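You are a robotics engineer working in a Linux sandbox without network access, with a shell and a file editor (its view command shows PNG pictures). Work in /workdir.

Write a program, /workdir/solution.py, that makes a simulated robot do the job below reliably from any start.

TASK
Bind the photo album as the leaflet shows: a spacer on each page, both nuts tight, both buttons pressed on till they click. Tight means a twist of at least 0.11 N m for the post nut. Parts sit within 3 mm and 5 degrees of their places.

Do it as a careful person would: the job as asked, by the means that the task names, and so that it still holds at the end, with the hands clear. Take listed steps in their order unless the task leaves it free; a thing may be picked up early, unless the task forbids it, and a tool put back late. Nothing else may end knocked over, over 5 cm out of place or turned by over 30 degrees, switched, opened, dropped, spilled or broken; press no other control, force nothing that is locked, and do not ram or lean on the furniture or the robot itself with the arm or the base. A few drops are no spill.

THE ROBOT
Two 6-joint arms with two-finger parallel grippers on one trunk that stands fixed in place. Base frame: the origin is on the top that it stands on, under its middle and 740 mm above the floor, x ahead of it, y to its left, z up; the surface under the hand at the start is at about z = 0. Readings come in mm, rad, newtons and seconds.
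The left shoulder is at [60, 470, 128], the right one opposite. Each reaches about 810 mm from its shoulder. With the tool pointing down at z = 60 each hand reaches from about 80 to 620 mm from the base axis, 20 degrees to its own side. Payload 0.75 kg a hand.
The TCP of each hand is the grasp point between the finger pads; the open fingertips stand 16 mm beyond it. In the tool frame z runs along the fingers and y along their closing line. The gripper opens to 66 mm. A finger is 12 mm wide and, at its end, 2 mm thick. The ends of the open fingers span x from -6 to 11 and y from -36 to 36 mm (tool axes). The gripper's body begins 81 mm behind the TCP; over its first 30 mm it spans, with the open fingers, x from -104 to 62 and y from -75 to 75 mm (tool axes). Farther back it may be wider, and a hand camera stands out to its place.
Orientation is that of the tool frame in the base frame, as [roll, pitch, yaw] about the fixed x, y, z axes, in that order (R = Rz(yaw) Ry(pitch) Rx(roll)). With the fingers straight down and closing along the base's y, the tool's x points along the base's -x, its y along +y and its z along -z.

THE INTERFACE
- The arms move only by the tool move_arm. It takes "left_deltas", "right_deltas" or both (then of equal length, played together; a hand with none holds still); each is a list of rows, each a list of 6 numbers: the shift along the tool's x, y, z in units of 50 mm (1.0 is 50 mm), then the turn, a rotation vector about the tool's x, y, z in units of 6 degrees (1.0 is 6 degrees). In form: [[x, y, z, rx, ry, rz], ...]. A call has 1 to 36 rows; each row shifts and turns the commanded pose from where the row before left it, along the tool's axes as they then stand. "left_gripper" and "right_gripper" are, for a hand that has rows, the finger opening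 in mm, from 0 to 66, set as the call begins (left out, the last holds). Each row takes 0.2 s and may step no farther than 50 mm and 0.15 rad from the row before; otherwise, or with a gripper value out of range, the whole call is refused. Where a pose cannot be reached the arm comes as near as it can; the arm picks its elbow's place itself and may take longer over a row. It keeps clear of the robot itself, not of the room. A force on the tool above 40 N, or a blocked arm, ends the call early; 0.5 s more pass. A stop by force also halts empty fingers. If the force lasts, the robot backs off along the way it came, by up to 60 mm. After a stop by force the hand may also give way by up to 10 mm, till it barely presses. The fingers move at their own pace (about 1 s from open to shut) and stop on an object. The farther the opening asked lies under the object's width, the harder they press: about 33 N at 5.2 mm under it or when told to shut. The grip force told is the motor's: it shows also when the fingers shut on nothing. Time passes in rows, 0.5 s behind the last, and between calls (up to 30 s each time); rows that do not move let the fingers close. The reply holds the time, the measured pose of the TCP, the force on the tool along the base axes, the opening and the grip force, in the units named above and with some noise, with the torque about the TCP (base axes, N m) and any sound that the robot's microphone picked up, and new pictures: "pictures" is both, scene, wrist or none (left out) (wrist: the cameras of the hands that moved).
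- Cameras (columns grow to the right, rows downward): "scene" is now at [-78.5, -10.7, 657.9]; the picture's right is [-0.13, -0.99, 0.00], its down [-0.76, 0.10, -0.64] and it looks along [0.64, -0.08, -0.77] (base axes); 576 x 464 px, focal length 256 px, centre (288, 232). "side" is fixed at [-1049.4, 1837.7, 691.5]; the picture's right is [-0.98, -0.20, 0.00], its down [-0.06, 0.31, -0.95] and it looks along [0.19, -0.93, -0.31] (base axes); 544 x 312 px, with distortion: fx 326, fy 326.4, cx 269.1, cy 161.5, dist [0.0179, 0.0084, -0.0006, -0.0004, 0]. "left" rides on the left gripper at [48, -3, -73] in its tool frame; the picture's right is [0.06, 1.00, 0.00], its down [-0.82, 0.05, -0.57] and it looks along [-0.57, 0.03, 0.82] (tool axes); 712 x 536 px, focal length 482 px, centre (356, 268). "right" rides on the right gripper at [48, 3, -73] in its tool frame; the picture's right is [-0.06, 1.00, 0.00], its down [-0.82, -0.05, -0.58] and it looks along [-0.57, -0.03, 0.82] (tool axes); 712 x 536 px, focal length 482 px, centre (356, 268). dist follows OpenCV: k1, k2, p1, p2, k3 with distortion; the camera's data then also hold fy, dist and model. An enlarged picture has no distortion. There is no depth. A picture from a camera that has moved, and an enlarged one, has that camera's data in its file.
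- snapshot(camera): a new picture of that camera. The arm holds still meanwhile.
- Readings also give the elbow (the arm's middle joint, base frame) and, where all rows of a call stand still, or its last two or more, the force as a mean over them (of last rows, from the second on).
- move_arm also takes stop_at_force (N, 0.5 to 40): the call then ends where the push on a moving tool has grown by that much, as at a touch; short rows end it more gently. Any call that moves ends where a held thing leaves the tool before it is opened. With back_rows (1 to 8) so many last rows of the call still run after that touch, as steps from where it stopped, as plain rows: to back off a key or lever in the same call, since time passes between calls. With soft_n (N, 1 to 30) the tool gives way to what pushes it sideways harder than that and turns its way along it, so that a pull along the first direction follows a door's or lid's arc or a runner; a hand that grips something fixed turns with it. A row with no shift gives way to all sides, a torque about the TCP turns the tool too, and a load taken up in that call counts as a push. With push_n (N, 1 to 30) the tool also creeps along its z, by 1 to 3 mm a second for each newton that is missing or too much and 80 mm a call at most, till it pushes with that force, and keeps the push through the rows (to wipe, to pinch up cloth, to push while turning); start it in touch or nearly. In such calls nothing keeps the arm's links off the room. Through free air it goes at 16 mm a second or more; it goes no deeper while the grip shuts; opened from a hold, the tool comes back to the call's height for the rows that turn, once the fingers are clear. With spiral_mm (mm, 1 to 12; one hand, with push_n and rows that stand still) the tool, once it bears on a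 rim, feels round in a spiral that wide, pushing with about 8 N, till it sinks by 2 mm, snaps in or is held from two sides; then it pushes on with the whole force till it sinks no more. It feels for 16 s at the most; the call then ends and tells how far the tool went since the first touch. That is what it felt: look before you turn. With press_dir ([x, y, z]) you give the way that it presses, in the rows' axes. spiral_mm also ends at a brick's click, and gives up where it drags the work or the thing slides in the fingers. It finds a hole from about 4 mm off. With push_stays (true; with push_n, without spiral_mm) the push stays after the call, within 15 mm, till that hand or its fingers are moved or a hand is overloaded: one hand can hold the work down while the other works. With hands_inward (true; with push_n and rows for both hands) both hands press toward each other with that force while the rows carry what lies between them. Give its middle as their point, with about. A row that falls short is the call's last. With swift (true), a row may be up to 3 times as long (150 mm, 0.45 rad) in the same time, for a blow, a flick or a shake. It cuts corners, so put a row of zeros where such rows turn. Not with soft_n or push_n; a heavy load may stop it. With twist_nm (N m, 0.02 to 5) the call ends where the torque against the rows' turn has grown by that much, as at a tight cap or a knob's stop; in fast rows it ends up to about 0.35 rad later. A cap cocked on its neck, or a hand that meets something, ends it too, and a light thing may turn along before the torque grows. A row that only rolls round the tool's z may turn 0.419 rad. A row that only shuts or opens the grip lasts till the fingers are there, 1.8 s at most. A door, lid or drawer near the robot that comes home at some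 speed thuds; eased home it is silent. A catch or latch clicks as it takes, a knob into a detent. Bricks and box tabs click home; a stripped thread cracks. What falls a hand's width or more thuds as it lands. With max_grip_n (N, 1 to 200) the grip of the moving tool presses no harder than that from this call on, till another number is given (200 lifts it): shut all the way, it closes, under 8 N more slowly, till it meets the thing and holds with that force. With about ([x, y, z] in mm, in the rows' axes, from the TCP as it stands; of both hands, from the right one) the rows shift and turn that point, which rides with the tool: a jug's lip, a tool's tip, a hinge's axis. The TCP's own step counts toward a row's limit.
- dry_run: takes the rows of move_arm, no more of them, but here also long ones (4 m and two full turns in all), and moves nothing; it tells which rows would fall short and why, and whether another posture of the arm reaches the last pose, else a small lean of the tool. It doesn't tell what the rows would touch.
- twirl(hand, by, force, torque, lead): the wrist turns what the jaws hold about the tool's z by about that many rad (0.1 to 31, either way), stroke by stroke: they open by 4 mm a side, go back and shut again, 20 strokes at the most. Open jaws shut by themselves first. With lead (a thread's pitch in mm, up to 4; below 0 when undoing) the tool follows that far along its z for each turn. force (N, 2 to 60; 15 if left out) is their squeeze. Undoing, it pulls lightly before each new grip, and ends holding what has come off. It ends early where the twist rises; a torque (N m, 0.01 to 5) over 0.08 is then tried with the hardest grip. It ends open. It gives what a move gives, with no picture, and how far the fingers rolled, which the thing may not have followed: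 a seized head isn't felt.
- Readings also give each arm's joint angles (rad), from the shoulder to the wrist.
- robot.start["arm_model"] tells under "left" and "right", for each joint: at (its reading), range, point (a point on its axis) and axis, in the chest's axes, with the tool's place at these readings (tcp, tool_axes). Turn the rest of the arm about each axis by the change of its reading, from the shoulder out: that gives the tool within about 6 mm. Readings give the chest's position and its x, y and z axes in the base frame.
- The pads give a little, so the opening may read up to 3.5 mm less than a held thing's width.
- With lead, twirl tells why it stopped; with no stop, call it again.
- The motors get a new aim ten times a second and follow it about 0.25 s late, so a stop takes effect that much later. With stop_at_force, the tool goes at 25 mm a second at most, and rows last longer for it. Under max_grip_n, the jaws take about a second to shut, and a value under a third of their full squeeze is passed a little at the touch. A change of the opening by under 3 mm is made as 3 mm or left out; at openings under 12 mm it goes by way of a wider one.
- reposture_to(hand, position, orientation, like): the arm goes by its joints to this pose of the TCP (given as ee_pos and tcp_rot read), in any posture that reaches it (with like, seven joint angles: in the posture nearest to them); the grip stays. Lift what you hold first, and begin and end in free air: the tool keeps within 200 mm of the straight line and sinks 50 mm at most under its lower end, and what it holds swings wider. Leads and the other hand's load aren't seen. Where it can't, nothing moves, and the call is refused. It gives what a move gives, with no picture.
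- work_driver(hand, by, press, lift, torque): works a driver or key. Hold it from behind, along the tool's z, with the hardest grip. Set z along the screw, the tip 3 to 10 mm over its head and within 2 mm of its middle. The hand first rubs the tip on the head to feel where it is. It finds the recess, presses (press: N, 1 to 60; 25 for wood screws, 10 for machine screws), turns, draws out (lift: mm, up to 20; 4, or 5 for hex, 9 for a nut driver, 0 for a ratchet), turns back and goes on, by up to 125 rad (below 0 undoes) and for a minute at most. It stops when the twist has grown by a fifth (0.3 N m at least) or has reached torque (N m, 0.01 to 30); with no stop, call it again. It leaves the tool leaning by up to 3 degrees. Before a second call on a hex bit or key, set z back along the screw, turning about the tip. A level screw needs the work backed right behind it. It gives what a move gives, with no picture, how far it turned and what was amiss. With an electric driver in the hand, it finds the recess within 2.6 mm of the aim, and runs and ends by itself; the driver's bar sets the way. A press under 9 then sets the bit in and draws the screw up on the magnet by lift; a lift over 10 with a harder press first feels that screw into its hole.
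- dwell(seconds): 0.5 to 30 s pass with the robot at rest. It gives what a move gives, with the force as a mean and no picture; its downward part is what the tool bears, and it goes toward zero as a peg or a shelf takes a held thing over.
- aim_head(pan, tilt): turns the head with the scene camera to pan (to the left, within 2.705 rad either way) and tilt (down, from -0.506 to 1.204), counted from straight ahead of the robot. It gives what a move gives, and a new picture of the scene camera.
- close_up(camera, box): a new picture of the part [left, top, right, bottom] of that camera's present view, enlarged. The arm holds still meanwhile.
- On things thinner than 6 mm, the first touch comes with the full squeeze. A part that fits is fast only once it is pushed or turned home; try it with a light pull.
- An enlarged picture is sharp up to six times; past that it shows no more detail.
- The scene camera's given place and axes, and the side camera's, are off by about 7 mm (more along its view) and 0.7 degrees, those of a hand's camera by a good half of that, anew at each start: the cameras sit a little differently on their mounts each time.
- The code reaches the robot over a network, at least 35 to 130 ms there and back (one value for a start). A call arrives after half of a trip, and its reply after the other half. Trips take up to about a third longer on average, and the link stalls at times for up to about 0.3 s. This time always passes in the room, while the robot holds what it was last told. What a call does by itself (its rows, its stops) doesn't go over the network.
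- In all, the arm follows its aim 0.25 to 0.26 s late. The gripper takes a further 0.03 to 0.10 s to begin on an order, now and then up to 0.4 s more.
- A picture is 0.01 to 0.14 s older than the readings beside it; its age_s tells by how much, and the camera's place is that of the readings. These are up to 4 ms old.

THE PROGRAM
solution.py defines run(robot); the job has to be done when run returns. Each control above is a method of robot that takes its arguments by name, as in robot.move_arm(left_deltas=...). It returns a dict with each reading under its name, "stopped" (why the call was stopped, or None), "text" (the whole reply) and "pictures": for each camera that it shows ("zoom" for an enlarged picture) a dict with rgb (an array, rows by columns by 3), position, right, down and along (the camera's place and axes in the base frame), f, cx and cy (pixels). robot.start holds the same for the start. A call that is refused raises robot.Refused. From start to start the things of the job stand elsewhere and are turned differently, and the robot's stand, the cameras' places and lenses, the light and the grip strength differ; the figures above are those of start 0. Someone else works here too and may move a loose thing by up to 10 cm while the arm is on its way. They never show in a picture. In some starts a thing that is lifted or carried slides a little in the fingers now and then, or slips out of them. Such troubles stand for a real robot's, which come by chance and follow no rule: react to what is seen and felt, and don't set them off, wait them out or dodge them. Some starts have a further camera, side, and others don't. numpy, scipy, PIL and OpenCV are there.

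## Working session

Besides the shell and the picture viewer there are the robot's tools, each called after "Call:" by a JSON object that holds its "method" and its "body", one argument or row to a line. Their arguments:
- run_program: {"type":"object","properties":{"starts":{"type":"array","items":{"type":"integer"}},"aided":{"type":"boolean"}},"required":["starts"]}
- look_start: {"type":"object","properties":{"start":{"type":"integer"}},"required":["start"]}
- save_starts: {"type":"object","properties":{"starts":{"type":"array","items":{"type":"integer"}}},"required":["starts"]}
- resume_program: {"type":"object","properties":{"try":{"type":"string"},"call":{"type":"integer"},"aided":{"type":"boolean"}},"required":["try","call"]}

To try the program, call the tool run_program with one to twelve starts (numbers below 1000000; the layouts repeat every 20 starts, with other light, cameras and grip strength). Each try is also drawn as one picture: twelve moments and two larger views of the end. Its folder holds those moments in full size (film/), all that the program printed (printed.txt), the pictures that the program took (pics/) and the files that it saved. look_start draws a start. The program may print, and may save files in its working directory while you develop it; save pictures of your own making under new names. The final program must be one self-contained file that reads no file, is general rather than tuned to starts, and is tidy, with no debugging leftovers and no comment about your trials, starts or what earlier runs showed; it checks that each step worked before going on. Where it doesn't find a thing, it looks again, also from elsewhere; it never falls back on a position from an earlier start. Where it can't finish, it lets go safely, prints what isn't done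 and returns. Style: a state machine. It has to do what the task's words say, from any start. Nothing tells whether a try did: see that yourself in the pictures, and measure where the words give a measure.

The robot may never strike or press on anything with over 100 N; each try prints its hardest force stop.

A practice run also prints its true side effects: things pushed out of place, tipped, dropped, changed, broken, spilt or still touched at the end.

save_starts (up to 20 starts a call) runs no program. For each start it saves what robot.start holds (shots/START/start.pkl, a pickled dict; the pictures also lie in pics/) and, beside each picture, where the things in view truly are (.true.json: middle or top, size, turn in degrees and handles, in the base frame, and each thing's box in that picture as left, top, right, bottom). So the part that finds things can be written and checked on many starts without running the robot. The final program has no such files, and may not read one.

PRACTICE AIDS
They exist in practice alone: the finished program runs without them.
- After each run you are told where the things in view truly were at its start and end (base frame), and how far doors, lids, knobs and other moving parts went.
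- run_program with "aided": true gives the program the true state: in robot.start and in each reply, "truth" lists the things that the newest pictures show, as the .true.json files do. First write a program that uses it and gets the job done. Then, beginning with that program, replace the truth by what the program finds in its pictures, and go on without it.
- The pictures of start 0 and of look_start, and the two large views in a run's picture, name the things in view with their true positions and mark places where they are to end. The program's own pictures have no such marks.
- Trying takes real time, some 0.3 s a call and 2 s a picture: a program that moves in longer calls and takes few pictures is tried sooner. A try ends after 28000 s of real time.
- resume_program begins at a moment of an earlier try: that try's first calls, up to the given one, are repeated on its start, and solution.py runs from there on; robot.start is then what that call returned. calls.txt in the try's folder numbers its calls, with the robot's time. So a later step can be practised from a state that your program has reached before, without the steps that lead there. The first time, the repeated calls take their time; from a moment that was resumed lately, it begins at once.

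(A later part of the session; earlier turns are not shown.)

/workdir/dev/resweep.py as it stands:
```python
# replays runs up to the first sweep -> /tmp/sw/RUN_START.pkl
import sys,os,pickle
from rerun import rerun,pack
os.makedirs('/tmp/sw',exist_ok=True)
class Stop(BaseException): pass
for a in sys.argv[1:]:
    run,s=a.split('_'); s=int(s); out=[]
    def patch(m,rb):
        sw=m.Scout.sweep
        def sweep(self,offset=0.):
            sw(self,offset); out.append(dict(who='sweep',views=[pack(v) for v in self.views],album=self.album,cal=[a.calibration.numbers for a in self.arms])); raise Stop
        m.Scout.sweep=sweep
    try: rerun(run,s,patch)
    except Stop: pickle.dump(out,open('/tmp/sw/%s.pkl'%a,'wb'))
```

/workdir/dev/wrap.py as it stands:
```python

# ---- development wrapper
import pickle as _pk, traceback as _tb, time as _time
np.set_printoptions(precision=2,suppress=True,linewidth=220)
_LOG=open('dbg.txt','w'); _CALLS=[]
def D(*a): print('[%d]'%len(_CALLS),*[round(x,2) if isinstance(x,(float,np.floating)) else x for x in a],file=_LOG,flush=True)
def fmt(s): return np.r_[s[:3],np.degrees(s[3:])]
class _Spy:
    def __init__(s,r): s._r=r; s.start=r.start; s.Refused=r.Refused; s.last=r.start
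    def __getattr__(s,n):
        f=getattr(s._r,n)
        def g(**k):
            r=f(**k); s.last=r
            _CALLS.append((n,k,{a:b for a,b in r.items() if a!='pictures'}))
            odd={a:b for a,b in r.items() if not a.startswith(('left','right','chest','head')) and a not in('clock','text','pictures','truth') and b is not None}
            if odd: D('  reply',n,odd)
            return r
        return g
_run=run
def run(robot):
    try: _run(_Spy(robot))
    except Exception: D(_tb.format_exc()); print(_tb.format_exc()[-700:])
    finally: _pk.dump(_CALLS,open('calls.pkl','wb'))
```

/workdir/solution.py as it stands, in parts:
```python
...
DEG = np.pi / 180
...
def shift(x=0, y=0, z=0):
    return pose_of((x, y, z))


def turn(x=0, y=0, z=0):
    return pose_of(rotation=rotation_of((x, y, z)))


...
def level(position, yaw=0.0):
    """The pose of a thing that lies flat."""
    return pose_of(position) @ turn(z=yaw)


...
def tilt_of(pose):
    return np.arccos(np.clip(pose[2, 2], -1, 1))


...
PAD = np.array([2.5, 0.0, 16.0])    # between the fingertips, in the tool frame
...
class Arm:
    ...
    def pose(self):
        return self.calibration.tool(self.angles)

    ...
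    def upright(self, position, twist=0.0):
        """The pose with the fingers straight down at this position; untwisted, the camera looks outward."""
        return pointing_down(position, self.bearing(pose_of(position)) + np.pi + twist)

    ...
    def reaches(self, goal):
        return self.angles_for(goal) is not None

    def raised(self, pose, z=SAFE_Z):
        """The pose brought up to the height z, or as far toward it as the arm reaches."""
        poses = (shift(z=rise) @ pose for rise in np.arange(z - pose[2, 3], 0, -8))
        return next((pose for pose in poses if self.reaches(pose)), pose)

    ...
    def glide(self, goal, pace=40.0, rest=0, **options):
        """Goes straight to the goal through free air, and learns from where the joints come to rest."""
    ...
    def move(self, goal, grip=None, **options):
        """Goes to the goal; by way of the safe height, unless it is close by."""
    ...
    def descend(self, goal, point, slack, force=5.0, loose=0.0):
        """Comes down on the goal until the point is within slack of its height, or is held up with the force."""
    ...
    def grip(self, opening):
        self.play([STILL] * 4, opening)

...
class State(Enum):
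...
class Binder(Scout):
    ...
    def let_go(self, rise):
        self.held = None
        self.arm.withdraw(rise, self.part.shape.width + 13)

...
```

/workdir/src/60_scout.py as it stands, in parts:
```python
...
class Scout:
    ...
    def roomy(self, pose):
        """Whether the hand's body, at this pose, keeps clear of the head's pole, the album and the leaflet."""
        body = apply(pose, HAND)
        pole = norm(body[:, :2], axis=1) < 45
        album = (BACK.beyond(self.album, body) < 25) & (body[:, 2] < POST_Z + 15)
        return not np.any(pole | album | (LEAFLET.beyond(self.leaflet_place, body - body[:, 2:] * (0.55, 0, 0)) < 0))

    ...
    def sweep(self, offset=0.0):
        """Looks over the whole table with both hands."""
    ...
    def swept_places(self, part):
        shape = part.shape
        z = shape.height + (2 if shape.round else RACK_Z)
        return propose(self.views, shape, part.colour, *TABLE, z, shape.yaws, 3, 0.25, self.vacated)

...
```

```bash
cd /workdir; sed -i 's/pole = norm(body\[:, :2\], axis=1) < 45/pole = norm(body[:, :2], axis=1) < 55/' src/60_scout.py; cat > dev/drill.py <<'E'


class Drill(Binder):
    """development only: lets round parts fall and recovers them"""
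    rng = np.random.default_rng()
    drops = 0

    def survey(self):
        self.sweep()
        for p in self.todo[:11]:
            self.vacated += [(p.shape, q) for q in self.swept_places(p)[:1]]
        self.todo = [self.todo[14], self.todo[11]]
        return State.LOCATE

    def locate(self):
        state = super().locate()
        T = [t for t in self.robot.last.get('truth') or [] if self.part.name.split()[-1] in t['name']]
        if self.part.place is not None:
            t = min(T, key=lambda t: norm(t['centre'] - self.part.place[:3, 3]), default={})
            D('TRUE', self.part.name, state.name, 'mine %.0f' % (tilt_of(self.part.place) / DEG), t.get('tilt'), t.get('centre'))
        if state is State.FINISH and len(self.todo) > 1:
            self.todo.pop(0); self.drops = self.setbacks = 0
            return State.LOCATE
        return state

    def thread(self):
        arm, part = self.arm, self.part
        D('UPRIGHT', part.name, 'setbacks', self.setbacks)
        self.setbacks = 0
        if self.drops == DROPS:
            goal = arm.upright((150, arm.side * 250, 12))
            arm.move(arm.raised(goal)); arm.move(shift(z=24) @ goal); arm.descend(goal, PAD, 0.5); self.let_go(30)
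            part.seat = inv(self.album) @ level((150, arm.side * 250, 12)); self.mounted.append(self.todo.pop(0)); self.drops = 0
            return State.LOCATE if self.todo else State.FINISH
        self.drops += 1
        lean = self.rng.uniform(85, 115) * DEG
        spot = np.array([190, arm.side * 20, 30 + 104 * np.sin(lean) - 81 * np.cos(lean) - 30])
        arm.move(arm.upright(np.r_[spot[:2], 130]))
        goals = [arm.upright(spot + (0, 0, dz)) @ turn(y=-lean * k) for k in (1, .9, .8) for dz in (0, 25)]
        goal = next(g for g in goals if arm.reaches(g))
        arm.glide(goal, pace=20)
        D('DROP', part.name, tilt_of(arm.pose) / DEG, arm.pose[:3, 3])
        arm.grip(50)
        arm.glide(arm.upright(np.r_[spot[:2], 130]))
        return State.RECOVER


DROPS = 3


def run(robot):
    Drill(robot).run()
E
cat src/[1-7]*.py dev/drill.py dev/wrap.py > solution.py; python3 -m py_compile solution.py; cat dev/mock.py | head -60
```

```text
# crude smoke test: perfect arm, stubbed vision
import sys,pickle,random,numpy as np,io,contextlib
src=''.join(open(f).read() for f in sorted(__import__('glob').glob('/workdir/src/[1-7]*.py')))
G={'D':(print if len(sys.argv)>2 else lambda *a:None),'fmt':lambda s:s,'__name__':'m'}
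import types; m=types.ModuleType('m'); sys.modules['m']=m; m.__dict__.update(G); exec(compile(src,'all.py','exec'),m.__dict__); G=m.__dict__
open('/tmp/all.py','w').write(src)
from scipy.spatial.transform import Rotation as R
st=pickle.load(open('/workdir/shots/0/start.pkl','rb')); P=float(sys.argv[1]); random.seed(int(P*1000))
class Refused(Exception): pass
class Robot:
    Refused=Refused; start=st
    def __init__(s):
        s.ch={h:G['Chain'](st,h) for h in('left','right')}; s.q={h:np.array(st[h+'_joint angles'])[G['JOINTS']] for h in s.ch}
        s.p={h:s.ch[h].forward(s.q[h])[0] for h in s.ch}; s.w={h:66. for h in s.ch}; s.n=0; s.t=0
    def reply(s,**k):
        r=dict(st,text='',stopped=None,clock=s.t); r.update(k)
        for h in s.ch:
            q=s.ch[h].inverse(s.p[h],s.q[h]); s.q[h]=s.q[h] if q is None else q
            r[h+'_ee_pos']=s.p[h][:3,3]; r[h+'_tcp_rot']=R.from_matrix(s.p[h][:3,:3]).as_euler('xyz'); r[h+'_joint angles']=np.insert(s.q[h],2,0)
            W=B.part.shape.width if B and B.todo else 0
            r[h+'_gripper_width']=max(s.w[h],W-1); r[h+'_gripper_force']=10*(s.w[h]<W-1)*(random.random()>P/3)
        return r
    def move_arm(s,**k):
        s.n+=1; s.t+=.5
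        for h in s.ch:
            for row in k.get(h+'_deltas',()):
                row=np.array(row)*G['ROW_UNITS']; s.t+=.2
                assert np.isfinite(row).all() and np.linalg.norm(row[:3])<=50 and (np.linalg.norm(row[3:])<=.15 or abs(row[5])<=.419 and not row[:5].any()),row
                pv=G['shift'](*k.get('about',())); s.p[h]=s.p[h]@pv@G['step_pose'](row)@np.linalg.inv(pv)
                q=s.ch[h].inverse(s.p[h],s.q[h]); s.q[h]=s.q[h] if q is None else q
            s.w[h]=k.get(h+'_gripper',s.w[h])
        if 'twist_nm' in k and random.random()<.4: return s.reply(stopped='torque')
        if k.get('push_n',0)>10 and random.random()<.5: return s.reply(heard='snap')
        return s.reply()
    def dry_run(s,**k): return dict(text='')
    def aim_head(s,**k): return s.reply()
    def snapshot(s,**k): return s.reply()
B=None; rb=Robot(); B=G['Binder'](rb); lv=G['level']
homes={'PAGE':lv((352,-279,18.5),-1.55),'SPACER':lv((405,392,19.5),0),'COVER':lv((442,-278,20.5),-1.55),'NUT':lv((160,361,21)),'BUTTON':lv((305,-477,10))}
def fit(views,shape,colour,guess,sigma,reach=3):
    ok=random.random()>P
    return G['Sighting'](guess,.95*ok,100*ok,1.,colour,np.eye(6)*100)
def propose(views,shape,colour,low,high,z,yaws,most=1,least=.1,ignored=()):
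    if np.max(np.array(high)-low)>450: return [next(v for k,v in homes.items() if G[k] is shape)]
    return [lv(np.r_[(np.array(low)+high)/2,z],yaws[len(yaws)//2])]
G['fit_shape']=fit; G['propose']=propose; G['button_pose']=lambda v,p:None
def cal(self): self.album=lv((375,-30,22),-np.pi/2); return G['State'].SURVEY
G['Binder'].calibrate=cal
B.run(); print(rb.n,rb.t)
```

```bash
cd /workdir; export OMP_NUM_THREADS=1; timeout 280 python3 dev/mock.py 0.0 | tail -3 & timeout 280 python3 dev/mock.py 0.1 | tail -12; wait
```

```text
The album is bound.
532 731.0000000000203
the right nut, pick: it is no longer there
The album is bound.
580 790.80000000003
```

Call:
{"method": "run_program", "body": {
  "starts": [0,1,2,4,7,9,10,12,15,18,19,41],
  "aided": true
}}

```text
start 0: the program ran to its end; ended at 472 s after 265 calls; force stops 0; side effects: none; picture: runs/030_start0/film.png
truly, at the start (base frame, mm): album page middle [352.0, -279.0, 19.0], turned -89.0 degrees; spacer strip middle [405.0, 392.0, 18.0], turned 0.0 degrees; album page middle [270.0, 222.0, 19.0], turned -90.0 degrees; spacer strip middle [405.0, 362.0, 18.0], turned 0.0 degrees; album page middle [450.0, 222.0, 19.0], turned -90.0 degrees; spacer strip middle [405.0, 332.0, 18.0], turned 0.0 degrees; album page middle [262.0, -280.0, 19.0], turned -89.0 degrees; spacer strip middle [398.0, -395.0, 18.0], turned 1.0 degrees; album page middle [360.0, 222.0, 19.0], turned -90.0 degrees; spacer strip middle [399.0, -437.0, 18.0], turned 1.0 degrees; front cover middle [442.0, -278.0, 21.0], turned -89.0 degrees; post nut middle [292.0, 370.0, 14.0], turned -90.0 degrees; post nut middle [163.0, 148.0, 7.0], turned -20.0 degrees; snap button middle [305.0, -477.0, 6.0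], turned -11.0 degrees; snap button middle [174.0, -208.0, 6.0], turned -5.0 degrees; back cover middle [375.0, -30.0, 39.0], turned -90.0 degrees
truly, at the end (base frame, mm): album page middle [352.0, -279.0, 19.0], turned -89.0 degrees; spacer strip middle [405.0, 392.0, 18.0], turned 0.0 degrees; album page middle [270.0, 222.0, 19.0], turned -90.0 degrees; spacer strip middle [405.0, 362.0, 18.0], turned 0.0 degrees; album page middle [450.0, 222.0, 19.0], turned -90.0 degrees; spacer strip middle [405.0, 332.0, 18.0], turned 0.0 degrees; album page middle [262.0, -280.0, 19.0], turned -89.0 degrees; spacer strip middle [398.0, -395.0, 18.0], turned 1.0 degrees; album page middle [360.0, 222.0, 19.0], turned -90.0 degrees; spacer strip middle [399.0, -437.0, 18.0], turned 1.0 degrees; front cover middle [442.0, -278.0, 21.0], turned -89.0 degrees; post nut middle [147.0, 252.0, 7.0], turned -133.0 degrees; post nut middle [163.0, 148.0, 7.0], turned -20.0 degrees; snap button middle [305.0, -477.0, 6.0], turned -11.0 degrees; snap button middle [147.0, -251.0, 6.0], turned 16.0 degrees; right page board middle [353.0, -327.0, 8.0], turned -89.0 degrees
the yellow button, thread: a place is out of the reach of the right hand
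the yellow button, thread: a place is out of the reach of the right hand
the left nut, thread: a place is out of the reach of the left hand
the left nut, thread: a place is out of the reach of the left hand
the left nut, pick: it has left the fingers
the left nut, thread: a place is out of the reach of the left hand
The album is bound.

start 1: the program ran to its end; ended at 346 s after 170 calls; force stops 0; side effects: al nut0 is still touched; picture: runs/030_start1/film.png
truly, at the start (base frame, mm): album page middle [306.0, -205.0, 19.0], turned -87.0 degrees; spacer strip middle [359.0, 467.0, 18.0], turned 0.0 degrees; album page middle [225.0, 297.0, 19.0], turned -90.0 degrees; spacer strip middle [359.0, 437.0, 18.0], turned 0.0 degrees; album page middle [405.0, 298.0, 19.0], turned -90.0 degrees; spacer strip middle [359.0, 407.0, 18.0], turned 0.0 degrees; album page middle [217.0, -210.0, 19.0], turned -87.0 degrees; spacer strip middle [357.0, -319.0, 18.0], turned 3.0 degrees; album page middle [315.0, 297.0, 19.0], turned -90.0 degrees; spacer strip middle [360.0, -361.0, 18.0], turned 3.0 degrees; front cover middle [396.0, -200.0, 21.0], turned -87.0 degrees; post nut middle [246.0, 445.0, 14.0], turned -90.0 degrees; post nut middle [34.0, 226.0, 7.0], turned 50.0 degrees; snap button middle [248.0, -348.0, 13.0], turned -87.0 degrees; snap button middle [60.0, -181.0, 6.0], turned 9.0 degrees; back cover middle [325.0, 20.0, 39.0], turned -90.0 degrees
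truly, at the end (base frame, mm): album page middle [311.0, -205.0, 19.0], turned -87.0 degrees; spacer strip middle [359.0, 467.0, 18.0], turned 0.0 degrees; album page middle [225.0, 297.0, 19.0], turned -90.0 degrees; spacer strip middle [359.0, 437.0, 18.0], turned 0.0 degrees; album page middle [405.0, 298.0, 19.0], turned -90.0 degrees; spacer strip middle [359.0, 407.0, 18.0], turned 0.0 degrees; album page middle [221.0, -210.0, 19.0], turned -87.0 degrees; spacer strip middle [362.0, -318.0, 18.0], turned 3.0 degrees; album page middle [315.0, 297.0, 19.0], turned -90.0 degrees; spacer strip middle [364.0, -360.0, 18.0], turned 3.0 degrees; front cover middle [401.0, -200.0, 21.0], turned -87.0 degrees; post nut middle [193.0, 8.0, 117.0], turned -161.0 degrees; post nut middle [34.0, 226.0, 7.0], turned 50.0 degrees; snap button middle [252.0, -348.0, 13.0], turned -87.0 degrees; snap button middle [152.0, -267.0, 6.0], turned -13.0 degrees; back cover middle [325.0, 20.0, 39.0], turned -90.0 degrees
the yellow button, thread: a place is out of the reach of the right hand
the yellow button, thread: a place is out of the reach of the right hand
the yellow button, thread: a place is out of the reach of the right hand
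Traceback (most recent call last):
  File "solution.py", line 1690, in run
    try: _run(_Spy(robot))
         ~~~~^^^^^^^^^^^^^
  File "solution.py", line 1669, in run
    Drill(robot).run()
    ~~~~~~~~~~~~~~~~^^
  File "solution.py", line 1234, in run
    state = getattr(self, state.name.lower())()
  File "solution.py", line 1657, in thread
    goal = next(g for g in goals if arm.reaches(g))
StopIteration

start 2: the program ran to its end; ended at 669 s after 375 calls; force stops 0; side effects: none; picture: runs/030_start2/film.png
truly, at the start (base frame, mm): album page middle [356.0, -270.0, 19.0], turned -87.0 degrees; spacer strip middle [412.0, 363.0, 18.0], turned -1.0 degrees; album page middle [273.0, 196.0, 19.0], turned -91.0 degrees; spacer strip middle [411.0, 333.0, 18.0], turned -1.0 degrees; album page middle [453.0, 192.0, 19.0], turned -91.0 degrees; spacer strip middle [410.0, 303.0, 18.0], turned -1.0 degrees; album page middle [266.0, -275.0, 19.0], turned -87.0 degrees; spacer strip middle [406.0, -384.0, 18.0], turned 3.0 degrees; album page middle [363.0, 194.0, 19.0], turned -91.0 degrees; spacer strip middle [408.0, -426.0, 18.0], turned 3.0 degrees; front cover middle [446.0, -266.0, 21.0], turned -87.0 degrees; post nut middle [298.0, 344.0, 14.0], turned -91.0 degrees; post nut middle [211.0, 342.0, 7.0], turned -84.0 degrees; snap button middle [297.0, -413.0, 13.0], turned -87.0 degrees; snap button middle [132.0, -256.0, 6.0], turned 1.0 degrees; back cover middle [375.0, -30.0, 39.0], turned -90.0 degrees
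truly, at the end (base frame, mm): album page middle [356.0, -270.0, 19.0], turned -87.0 degrees; spacer strip middle [412.0, 363.0, 18.0], turned -1.0 degrees; album page middle [273.0, 196.0, 19.0], turned -91.0 degrees; spacer strip middle [411.0, 333.0, 18.0], turned -1.0 degrees; album page middle [453.0, 192.0, 19.0], turned -91.0 degrees; spacer strip middle [410.0, 303.0, 18.0], turned -1.0 degrees; album page middle [266.0, -275.0, 19.0], turned -87.0 degrees; spacer strip middle [406.0, -384.0, 18.0], turned 3.0 degrees; album page middle [363.0, 194.0, 19.0], turned -91.0 degrees; spacer strip middle [408.0, -426.0, 18.0], turned 3.0 degrees; front cover middle [446.0, -266.0, 21.0], turned -87.0 degrees; post nut middle [155.0, 8.0, 10.0], turned -169.0 degrees; post nut middle [152.0, 259.0, 7.0], turned -77.0 degrees; snap button middle [297.0, -413.0, 13.0], turned -87.0 degrees; snap button middle [139.0, -242.0, 6.0], turned 2.0 degrees; right page board middle [358.0, -318.0, 8.0], turned -87.0 degrees
the yellow button, thread: a place is out of the reach of the right hand
the yellow button, thread: a place is out of the reach of the right hand
the yellow button, thread: a place is out of the reach of the right hand
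the left nut, pick: it is no longer there
The album is bound.

start 4: the program ran to its end; ended at 722 s after 369 calls; force stops 0; side effects: none; picture: runs/030_start4/film.png
truly, at the start (base frame, mm): album page middle [365.0, -256.0, 19.0], turned -92.0 degrees; spacer strip middle [412.0, 385.0, 18.0], turned 0.0 degrees; album page middle [276.0, 216.0, 19.0], turned -90.0 degrees; spacer strip middle [412.0, 355.0, 18.0], turned 0.0 degrees; album page middle [456.0, 215.0, 19.0], turned -90.0 degrees; spacer strip middle [412.0, 325.0, 18.0], turned 0.0 degrees; album page middle [275.0, -253.0, 19.0], turned -92.0 degrees; spacer strip middle [406.0, -373.0, 18.0], turned -2.0 degrees; album page middle [366.0, 215.0, 19.0], turned -90.0 degrees; spacer strip middle [405.0, -415.0, 18.0], turned -2.0 degrees; front cover middle [455.0, -259.0, 21.0], turned -92.0 degrees; post nut middle [299.0, 363.0, 14.0], turned -90.0 degrees; post nut middle [238.0, 400.0, 14.0], turned 38.0 degrees; snap button middle [294.0, -394.0, 13.0], turned -92.0 degrees; snap button middle [153.0, -308.0, 6.0], turned -175.0 degrees; back cover middle [375.0, -30.0, 39.0], turned -90.0 degrees
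truly, at the end (base frame, mm): album page middle [365.0, -256.0, 19.0], turned -92.0 degrees; spacer strip middle [412.0, 385.0, 18.0], turned 0.0 degrees; album page middle [276.0, 216.0, 19.0], turned -90.0 degrees; spacer strip middle [412.0, 355.0, 18.0], turned 0.0 degrees; album page middle [456.0, 215.0, 19.0], turned -90.0 degrees; spacer strip middle [412.0, 325.0, 18.0], turned 0.0 degrees; album page middle [275.0, -253.0, 19.0], turned -92.0 degrees; spacer strip middle [406.0, -373.0, 18.0], turned -2.0 degrees; album page middle [366.0, 215.0, 19.0], turned -90.0 degrees; spacer strip middle [405.0, -415.0, 18.0], turned -2.0 degrees; front cover middle [455.0, -259.0, 21.0], turned -92.0 degrees; post nut middle [145.0, 253.0, 7.0], turned -134.0 degrees; post nut middle [238.0, 400.0, 14.0], turned 38.0 degrees; snap button middle [294.0, -394.0, 13.0], turned -92.0 degrees; snap button middle [159.0, -8.0, 6.0], turned -72.0 degrees; right page board middle [363.0, -304.0, 8.0], turned -92.0 degrees
the yellow button, thread: a place is out of the reach of the right hand
the yellow button, thread: a place is out of the reach of the right hand
the yellow button, set_down: a place is out of the reach of the right hand
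the yellow button, set_down: a place is out of the reach of the right hand
the yellow button, set_down: a place is out of the reach of the right hand
the yellow button, set_down: a place is out of the reach of the right hand
the yellow button, set_down: a place is out of the reach of the right hand
the yellow button, set_down: a place is out of the reach of the right hand
the yellow button, set_down: a place is out of the reach of the right hand
the yellow button, locate: a place is out of the reach of the right hand
the left nut, thread: a place is out of the reach of the left hand
the left nut, thread: a place is out of the reach of the left hand
the left nut, thread: a place is out of the reach of the left hand
The album is bound.

start 7: the program ran to its end; ended at 449 s after 254 calls; force stops 0; side effects: none; picture: runs/030_start7/film.png
truly, at the start (base frame, mm): album page middle [360.0, -282.0, 19.0], turned -90.0 degrees; spacer strip middle [407.0, 369.0, 18.0], turned 1.0 degrees; album page middle [276.0, 196.0, 19.0], turned -89.0 degrees; spacer strip middle [408.0, 339.0, 18.0], turned 1.0 degrees; album page middle [456.0, 200.0, 19.0], turned -89.0 degrees; spacer strip middle [409.0, 309.0, 18.0], turned 1.0 degrees; album page middle [270.0, -282.0, 19.0], turned -90.0 degrees; spacer strip middle [405.0, -398.0, 18.0], turned 0.0 degrees; album page middle [366.0, 198.0, 19.0], turned -89.0 degrees; spacer strip middle [405.0, -440.0, 18.0], turned 0.0 degrees; front cover middle [450.0, -282.0, 21.0], turned -90.0 degrees; post nut middle [295.0, 344.0, 14.0], turned -89.0 degrees; post nut middle [160.0, 230.0, 7.0], turned -76.0 degrees; snap button middle [294.0, -422.0, 13.0], turned -90.0 degrees; snap button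 middle [179.0, -365.0, 6.0], turned 100.0 degrees; back cover middle [375.0, -30.0, 39.0], turned -90.0 degrees
truly, at the end (base frame, mm): album page middle [360.0, -282.0, 19.0], turned -90.0 degrees; spacer strip middle [407.0, 369.0, 18.0], turned 1.0 degrees; album page middle [276.0, 196.0, 19.0], turned -89.0 degrees; spacer strip middle [408.0, 339.0, 18.0], turned 1.0 degrees; album page middle [456.0, 200.0, 19.0], turned -89.0 degrees; spacer strip middle [409.0, 309.0, 18.0], turned 1.0 degrees; album page middle [270.0, -282.0, 19.0], turned -90.0 degrees; spacer strip middle [405.0, -398.0, 18.0], turned 0.0 degrees; album page middle [366.0, 198.0, 19.0], turned -89.0 degrees; spacer strip middle [405.0, -440.0, 18.0], turned 0.0 degrees; front cover middle [450.0, -282.0, 21.0], turned -90.0 degrees; post nut middle [157.0, 252.0, 7.0], turned -126.0 degrees; post nut middle [160.0, 230.0, 7.0], turned -76.0 degrees; snap button middle [294.0, -422.0, 13.0], turned -90.0 degrees; snap button middle [147.0, -251.0, 6.0], turned 129.0 degrees; right page board middle [360.0, -330.0, 8.0], turned -90.0 degrees
the yellow button, thread: a place is out of the reach of the right hand
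the yellow button, thread: a place is out of the reach of the right hand
the yellow button, thread: a place is out of the reach of the right hand
the left nut, thread: a place is out of the reach of the left hand
the left nut, thread: a place is out of the reach of the left hand
the left nut, thread: a place is out of the reach of the left hand
The album is bound.

start 9: the program ran to its end; ended at 445 s after 259 calls; force stops 0; side effects: none; picture: runs/030_start9/film.png
truly, at the start (base frame, mm): album page middle [360.0, -282.0, 19.0], turned -90.0 degrees; spacer strip middle [413.0, 402.0, 18.0], turned -2.0 degrees; album page middle [273.0, 236.0, 19.0], turned -92.0 degrees; spacer strip middle [412.0, 372.0, 18.0], turned -2.0 degrees; album page middle [453.0, 231.0, 19.0], turned -92.0 degrees; spacer strip middle [411.0, 342.0, 18.0], turned -2.0 degrees; album page middle [270.0, -282.0, 19.0], turned -90.0 degrees; spacer strip middle [405.0, -398.0, 18.0], turned 0.0 degrees; album page middle [363.0, 234.0, 19.0], turned -92.0 degrees; spacer strip middle [405.0, -440.0, 18.0], turned 0.0 degrees; front cover middle [450.0, -282.0, 21.0], turned -90.0 degrees; post nut middle [298.0, 350.0, 14.0], turned 138.0 degrees; post nut middle [123.0, 307.0, 7.0], turned 36.0 degrees; snap button middle [294.0, -422.0, 13.0], turned -90.0 degrees; snap button middle [201.0, -196.0, 6.0], turned -5.0 degrees; back cover middle [375.0, -30.0, 39.0], turned -90.0 degrees
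truly, at the end (base frame, mm): album page middle [360.0, -282.0, 19.0], turned -90.0 degrees; spacer strip middle [413.0, 402.0, 18.0], turned -2.0 degrees; album page middle [273.0, 236.0, 19.0], turned -92.0 degrees; spacer strip middle [412.0, 372.0, 18.0], turned -2.0 degrees; album page middle [453.0, 231.0, 19.0], turned -92.0 degrees; spacer strip middle [411.0, 342.0, 18.0], turned -2.0 degrees; album page middle [270.0, -282.0, 19.0], turned -90.0 degrees; spacer strip middle [405.0, -398.0, 18.0], turned 0.0 degrees; album page middle [363.0, 234.0, 19.0], turned -92.0 degrees; spacer strip middle [405.0, -440.0, 18.0], turned 0.0 degrees; front cover middle [450.0, -282.0, 21.0], turned -90.0 degrees; post nut middle [157.0, 262.0, 7.0], turned 100.0 degrees; post nut middle [123.0, 307.0, 7.0], turned 36.0 degrees; snap button middle [294.0, -422.0, 13.0], turned -90.0 degrees; snap button middle [142.0, -241.0, 6.0], turned 37.0 degrees; left page board middle [364.0, 282.0, 8.0], turned -92.0 degrees
the yellow button, thread: a place is out of the reach of the right hand
the yellow button, thread: a place is out of the reach of the right hand
the yellow button, thread: a place is out of the reach of the right hand
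the left nut, thread: a place is out of the reach of the left hand
the left nut, thread: a place is out of the reach of the left hand
the left nut, thread: a place is out of the reach of the left hand
The album is bound.

start 10: the program ran to its end; ended at 255 s after 118 calls; force stops 0; side effects: al button yellow is still touched; picture: runs/030_start10/film.png
truly, at the start (base frame, mm): album page middle [360.0, -252.0, 19.0], turned -88.0 degrees; spacer strip middle [408.0, 412.0, 18.0], turned 0.0 degrees; album page middle [274.0, 241.0, 19.0], turned -90.0 degrees; spacer strip middle [408.0, 382.0, 18.0], turned 0.0 degrees; album page middle [454.0, 242.0, 19.0], turned -90.0 degrees; spacer strip middle [408.0, 352.0, 18.0], turned 0.0 degrees; album page middle [270.0, -255.0, 19.0], turned -88.0 degrees; spacer strip middle [408.0, -367.0, 18.0], turned 2.0 degrees; album page middle [364.0, 242.0, 19.0], turned -90.0 degrees; spacer strip middle [409.0, -409.0, 18.0], turned 2.0 degrees; front cover middle [450.0, -250.0, 21.0], turned -88.0 degrees; post nut middle [295.0, 389.0, 14.0], turned -90.0 degrees; post nut middle [290.0, 425.0, 14.0], turned 146.0 degrees; snap button middle [298.0, -394.0, 13.0], turned -88.0 degrees; snap button middle [55.0, -287.0, 6.0], turned 64.0 degrees; back cover middle [375.0, 20.0, 39.0], turned -90.0 degrees
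truly, at the end (base frame, mm): album page middle [360.0, -252.0, 19.0], turned -88.0 degrees; spacer strip middle [408.0, 412.0, 18.0], turned 0.0 degrees; album page middle [274.0, 241.0, 19.0], turned -90.0 degrees; spacer strip middle [408.0, 382.0, 18.0], turned 0.0 degrees; album page middle [454.0, 242.0, 19.0], turned -90.0 degrees; spacer strip middle [408.0, 352.0, 18.0], turned 0.0 degrees; album page middle [270.0, -255.0, 19.0], turned -88.0 degrees; spacer strip middle [408.0, -367.0, 18.0], turned 2.0 degrees; album page middle [364.0, 242.0, 19.0], turned -90.0 degrees; spacer strip middle [409.0, -409.0, 18.0], turned 2.0 degrees; front cover middle [450.0, -250.0, 21.0], turned -88.0 degrees; post nut middle [295.0, 389.0, 14.0], turned -90.0 degrees; post nut middle [290.0, 425.0, 14.0], turned 146.0 degrees; snap button middle [298.0, -394.0, 13.0], turned -88.0 degrees; snap button middle [175.0, -19.0, 119.0], turned 51.0 degrees; left page board middle [363.0, 290.0, 8.0], turned -90.0 degrees
the yellow button, thread: a place is out of the reach of the right hand
the yellow button, thread: a place is out of the reach of the right hand
Traceback (most recent call last):
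  File "solution.py", line 1690, in run
    try: _run(_Spy(robot))
         ~~~~^^^^^^^^^^^^^
  File "solution.py", line 1669, in run
    Drill(robot).run()
    ~~~~~~~~~~~~~~~~^^
  File "solution.py", line 1234, in run
    state = getattr(self, state.name.lower())()
  File "solution.py", line 1657, in thread
    goal = next(g for g in goals if arm.reaches(g))
StopIteration

start 12: the program ran to its end; ended at 466 s after 245 calls; force stops 0; side effects: none; picture: runs/030_start12/film.png
truly, at the start (base frame, mm): album page middle [360.0, -282.0, 19.0], turned -90.0 degrees; spacer strip middle [410.0, 374.0, 18.0], turned -3.0 degrees; album page middle [267.0, 211.0, 19.0], turned -93.0 degrees; spacer strip middle [409.0, 344.0, 18.0], turned -3.0 degrees; album page middle [447.0, 202.0, 19.0], turned -93.0 degrees; spacer strip middle [407.0, 314.0, 18.0], turned -3.0 degrees; album page middle [270.0, -282.0, 19.0], turned -90.0 degrees; spacer strip middle [405.0, -398.0, 18.0], turned 0.0 degrees; album page middle [357.0, 207.0, 19.0], turned -93.0 degrees; spacer strip middle [405.0, -440.0, 18.0], turned 0.0 degrees; front cover middle [450.0, -282.0, 21.0], turned -90.0 degrees; post nut middle [296.0, 358.0, 14.0], turned -93.0 degrees; post nut middle [224.0, 336.0, 14.0], turned -51.0 degrees; snap button middle [312.0, -479.0, 6.0], turned -26.0 degrees; snap button middle [120.0, -223.0, 6.0], turned -178.0 degrees; right page board middle [360.0, -330.0, 8.0], turned -90.0 degrees
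truly, at the end (base frame, mm): album page middle [360.0, -282.0, 19.0], turned -90.0 degrees; spacer strip middle [410.0, 374.0, 18.0], turned -3.0 degrees; album page middle [267.0, 211.0, 19.0], turned -93.0 degrees; spacer strip middle [409.0, 344.0, 18.0], turned -3.0 degrees; album page middle [447.0, 202.0, 19.0], turned -93.0 degrees; spacer strip middle [407.0, 314.0, 18.0], turned -3.0 degrees; album page middle [270.0, -282.0, 19.0], turned -90.0 degrees; spacer strip middle [405.0, -398.0, 18.0], turned 0.0 degrees; album page middle [357.0, 207.0, 19.0], turned -93.0 degrees; spacer strip middle [405.0, -440.0, 18.0], turned 0.0 degrees; front cover middle [450.0, -282.0, 21.0], turned -90.0 degrees; post nut middle [172.0, 7.0, 10.0], turned 12.0 degrees; post nut middle [224.0, 336.0, 14.0], turned -51.0 degrees; snap button middle [312.0, -479.0, 6.0], turned -26.0 degrees; snap button middle [156.0, -266.0, 6.0], turned 170.0 degrees; right page board middle [360.0, -330.0, 8.0], turned -90.0 degrees
the yellow button, thread: a place is out of the reach of the right hand
the yellow button, thread: a place is out of the reach of the right hand
the yellow button, thread: a place is out of the reach of the right hand
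the left nut, thread: a place is out of the reach of the left hand
the left nut, set_down: a place is out of the reach of the left hand
the left nut, set_down: a place is out of the reach of the left hand
the left nut, set_down: a place is out of the reach of the left hand
the left nut, set_down: a place is out of the reach of the left hand
the left nut, set_down: a place is out of the reach of the left hand
the left nut, set_down: a place is out of the reach of the left hand
the left nut, set_down: a place is out of the reach of the left hand
the left nut, set_down: a place is out of the reach of the left hand
the left nut, set_down: a place is out of the reach of the left hand
The hands may not be clear: a place is out of the reach of the left hand
Not done: the left nut.

start 15: the program ran to its end; ended at 599 s after 321 calls; force stops 0; side effects: none; picture: runs/030_start15/film.png
truly, at the start (base frame, mm): album page middle [334.0, -309.0, 19.0], turned -98.0 degrees; spacer strip middle [413.0, 395.0, 18.0], turned 0.0 degrees; album page middle [278.0, 225.0, 19.0], turned -90.0 degrees; spacer strip middle [413.0, 365.0, 18.0], turned 0.0 degrees; album page middle [458.0, 225.0, 19.0], turned -90.0 degrees; spacer strip middle [413.0, 335.0, 18.0], turned 0.0 degrees; album page middle [245.0, -297.0, 19.0], turned -98.0 degrees; spacer strip middle [363.0, -430.0, 18.0], turned -8.0 degrees; album page middle [368.0, 225.0, 19.0], turned -90.0 degrees; spacer strip middle [358.0, -471.0, 18.0], turned -8.0 degrees; front cover middle [424.0, -321.0, 21.0], turned -98.0 degrees; post nut middle [300.0, 373.0, 14.0], turned -90.0 degrees; post nut middle [117.0, 207.0, 7.0], turned 150.0 degrees; snap button middle [477.0, -354.0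, 9.0], turned -106.0 degrees; snap button middle [238.0, -480.0, 13.0], turned 30.0 degrees; back cover middle [375.0, -30.0, 39.0], turned -90.0 degrees
truly, at the end (base frame, mm): album page middle [334.0, -309.0, 19.0], turned -98.0 degrees; spacer strip middle [413.0, 395.0, 18.0], turned 0.0 degrees; album page middle [278.0, 225.0, 19.0], turned -90.0 degrees; spacer strip middle [413.0, 365.0, 18.0], turned 0.0 degrees; album page middle [458.0, 225.0, 19.0], turned -90.0 degrees; spacer strip middle [413.0, 335.0, 18.0], turned 0.0 degrees; album page middle [245.0, -297.0, 19.0], turned -98.0 degrees; spacer strip middle [363.0, -430.0, 18.0], turned -8.0 degrees; album page middle [368.0, 225.0, 19.0], turned -90.0 degrees; spacer strip middle [358.0, -471.0, 18.0], turned -8.0 degrees; front cover middle [424.0, -321.0, 21.0], turned -98.0 degrees; post nut middle [163.0, 108.0, 7.0], turned 25.0 degrees; post nut middle [147.0, 260.0, 7.0], turned 169.0 degrees; snap button middle [477.0, -354.0, 9.0], turned -106.0 degrees; snap button middle [142.0, -246.0, 6.0], turned 138.0 degrees; right page board middle [328.0, -356.0, 8.0], turned -98.0 degrees
the yellow button, thread: a place is out of the reach of the right hand
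the yellow button, thread: a place is out of the reach of the right hand
the yellow button, thread: a place is out of the reach of the right hand
the left nut, pick: stopped in row 4 (left hand): the held thing left the tool; the commanded pose is now the measured one
The album is bound.

start 18: the program ran to its end; ended at 366 s after 196 calls; force stops 0; side effects: al nut0 is still touched; picture: runs/030_start18/film.png
truly, at the start (base frame, mm): album page middle [360.0, -282.0, 19.0], turned -90.0 degrees; spacer strip middle [405.0, 392.0, 18.0], turned 0.0 degrees; album page middle [270.0, 222.0, 19.0], turned -90.0 degrees; spacer strip middle [405.0, 362.0, 18.0], turned 0.0 degrees; album page middle [450.0, 222.0, 19.0], turned -90.0 degrees; spacer strip middle [405.0, 332.0, 18.0], turned 0.0 degrees; album page middle [270.0, -282.0, 19.0], turned -90.0 degrees; spacer strip middle [405.0, -398.0, 18.0], turned 0.0 degrees; album page middle [360.0, 222.0, 19.0], turned -90.0 degrees; spacer strip middle [405.0, -440.0, 18.0], turned 0.0 degrees; front cover middle [450.0, -282.0, 21.0], turned -90.0 degrees; post nut middle [292.0, 370.0, 14.0], turned -90.0 degrees; post nut middle [173.0, 207.0, 7.0], turned -127.0 degrees; snap button middle [335.0, -479.0, 6.0], turned -57.0 degrees; snap button middle [165.0, -231.0, 6.0], turned -179.0 degrees; right page board middle [360.0, -330.0, 8.0], turned -90.0 degrees
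truly, at the end (base frame, mm): album page middle [360.0, -282.0, 19.0], turned -90.0 degrees; spacer strip middle [405.0, 392.0, 18.0], turned 0.0 degrees; album page middle [270.0, 222.0, 19.0], turned -90.0 degrees; spacer strip middle [405.0, 362.0, 18.0], turned 0.0 degrees; album page middle [450.0, 222.0, 19.0], turned -90.0 degrees; spacer strip middle [405.0, 332.0, 18.0], turned 0.0 degrees; album page middle [270.0, -282.0, 19.0], turned -90.0 degrees; spacer strip middle [405.0, -398.0, 18.0], turned 0.0 degrees; album page middle [360.0, 222.0, 19.0], turned -90.0 degrees; spacer strip middle [405.0, -440.0, 18.0], turned 0.0 degrees; front cover middle [450.0, -282.0, 21.0], turned -90.0 degrees; post nut middle [170.0, 26.0, 118.0], turned -130.0 degrees; post nut middle [173.0, 207.0, 7.0], turned -127.0 degrees; snap button middle [335.0, -479.0, 6.0], turned -57.0 degrees; snap button middle [122.0, -249.0, 6.0], turned -174.0 degrees; right page board middle [360.0, -330.0, 8.0], turned -90.0 degrees
the yellow button, thread: a place is out of the reach of the right hand
the yellow button, thread: a place is out of the reach of the right hand
the yellow button, thread: a place is out of the reach of the right hand
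the left nut, thread: a place is out of the reach of the left hand
Traceback (most recent call last):
  File "solution.py", line 1690, in run
    try: _run(_Spy(robot))
         ~~~~^^^^^^^^^^^^^
  File "solution.py", line 1669, in run
    Drill(robot).run()
    ~~~~~~~~~~~~~~~~^^
  File "solution.py", line 1234, in run
    state = getattr(self, state.name.lower())()
  File "solution.py", line 1657, in thread
    goal = next(g for g in goals if arm.reaches(g))
StopIteration

start 19: the program ran to its end; ended at 177 s after 61 calls; force stops 0; side effects: al button yellow is still touched; picture: runs/030_start19/film.png
truly, at the start (base frame, mm): album page middle [360.0, -282.0, 19.0], turned -90.0 degrees; spacer strip middle [405.0, 392.0, 18.0], turned 0.0 degrees; album page middle [270.0, 222.0, 19.0], turned -90.0 degrees; spacer strip middle [405.0, 362.0, 18.0], turned 0.0 degrees; album page middle [450.0, 222.0, 19.0], turned -90.0 degrees; spacer strip middle [405.0, 332.0, 18.0], turned 0.0 degrees; album page middle [270.0, -282.0, 19.0], turned -90.0 degrees; spacer strip middle [405.0, -398.0, 18.0], turned 0.0 degrees; album page middle [360.0, 222.0, 19.0], turned -90.0 degrees; spacer strip middle [405.0, -440.0, 18.0], turned 0.0 degrees; front cover middle [450.0, -282.0, 21.0], turned -90.0 degrees; post nut middle [293.0, 337.0, 14.0], turned -23.0 degrees; post nut middle [141.0, 203.0, 7.0], turned -61.0 degrees; snap button middle [294.0, -422.0, 13.0], turned -90.0 degrees; snap button middle [180.0, -389.0, 6.0], turned 55.0 degrees; back cover middle [375.0, -30.0, 39.0], turned -90.0 degrees
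truly, at the end (base frame, mm): album page middle [360.0, -282.0, 19.0], turned -90.0 degrees; spacer strip middle [405.0, 392.0, 18.0], turned 0.0 degrees; album page middle [270.0, 222.0, 19.0], turned -90.0 degrees; spacer strip middle [405.0, 362.0, 18.0], turned 0.0 degrees; album page middle [450.0, 222.0, 19.0], turned -90.0 degrees; spacer strip middle [405.0, 332.0, 18.0], turned 0.0 degrees; album page middle [270.0, -282.0, 19.0], turned -90.0 degrees; spacer strip middle [405.0, -398.0, 18.0], turned 0.0 degrees; album page middle [360.0, 222.0, 19.0], turned -90.0 degrees; spacer strip middle [405.0, -440.0, 18.0], turned 0.0 degrees; front cover middle [450.0, -282.0, 21.0], turned -90.0 degrees; post nut middle [293.0, 337.0, 14.0], turned -23.0 degrees; post nut middle [141.0, 203.0, 7.0], turned -61.0 degrees; snap button middle [294.0, -422.0, 13.0], turned -90.0 degrees; snap button middle [178.0, -27.0, 110.0], turned 103.0 degrees; back cover middle [375.0, -30.0, 39.0], turned -90.0 degrees
Traceback (most recent call last):
  File "solution.py", line 1690, in run
    try: _run(_Spy(robot))
         ~~~~^^^^^^^^^^^^^
  File "solution.py", line 1669, in run
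    Drill(robot).run()
    ~~~~~~~~~~~~~~~~^^
  File "solution.py", line 1234, in run
    state = getattr(self, state.name.lower())()
  File "solution.py", line 1657, in thread
    goal = next(g for g in goals if arm.reaches(g))
StopIteration

start 41: the program ran to its end; ended at 449 s after 252 calls; force stops 0; side effects: none; picture: runs/030_start41/film.png
truly, at the start (base frame, mm): album page middle [306.0, -205.0, 19.0], turned -87.0 degrees; spacer strip middle [359.0, 467.0, 18.0], turned 0.0 degrees; album page middle [225.0, 297.0, 19.0], turned -90.0 degrees; spacer strip middle [359.0, 437.0, 18.0], turned 0.0 degrees; album page middle [405.0, 298.0, 19.0], turned -90.0 degrees; spacer strip middle [359.0, 407.0, 18.0], turned 0.0 degrees; album page middle [217.0, -210.0, 19.0], turned -87.0 degrees; spacer strip middle [357.0, -319.0, 18.0], turned 3.0 degrees; album page middle [315.0, 297.0, 19.0], turned -90.0 degrees; spacer strip middle [360.0, -361.0, 18.0], turned 3.0 degrees; front cover middle [396.0, -200.0, 21.0], turned -87.0 degrees; post nut middle [246.0, 445.0, 14.0], turned -90.0 degrees; post nut middle [34.0, 226.0, 7.0], turned 50.0 degrees; snap button middle [248.0, -348.0, 13.0], turned -87.0 degrees; snap button middle [60.0, -181.0, 6.0], turned 9.0 degrees; back cover middle [325.0, 20.0, 39.0], turned -90.0 degrees
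truly, at the end (base frame, mm): album page middle [306.0, -205.0, 19.0], turned -87.0 degrees; spacer strip middle [359.0, 467.0, 18.0], turned 0.0 degrees; album page middle [225.0, 297.0, 19.0], turned -90.0 degrees; spacer strip middle [359.0, 437.0, 18.0], turned 0.0 degrees; album page middle [405.0, 298.0, 19.0], turned -90.0 degrees; spacer strip middle [359.0, 407.0, 18.0], turned 0.0 degrees; album page middle [217.0, -210.0, 19.0], turned -87.0 degrees; spacer strip middle [357.0, -319.0, 18.0], turned 3.0 degrees; album page middle [315.0, 297.0, 19.0], turned -90.0 degrees; spacer strip middle [360.0, -360.0, 18.0], turned 3.0 degrees; front cover middle [396.0, -200.0, 21.0], turned -87.0 degrees; post nut middle [148.0, 238.0, 7.0], turned -137.0 degrees; post nut middle [34.0, 226.0, 7.0], turned 50.0 degrees; snap button middle [248.0, -348.0, 13.0], turned -87.0 degrees; snap button middle [155.0, -267.0, 6.0], turned -12.0 degrees; left page board middle [314.0, 345.0, 8.0], turned -90.0 degrees
the yellow button, thread: a place is out of the reach of the right hand
the yellow button, thread: a place is out of the reach of the right hand
the yellow button, thread: a place is out of the reach of the right hand
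the left nut, thread: a place is out of the reach of the left hand
the left nut, thread: a place is out of the reach of the left hand
the left nut, thread: a place is out of the reach of the left hand
The album is bound.
```

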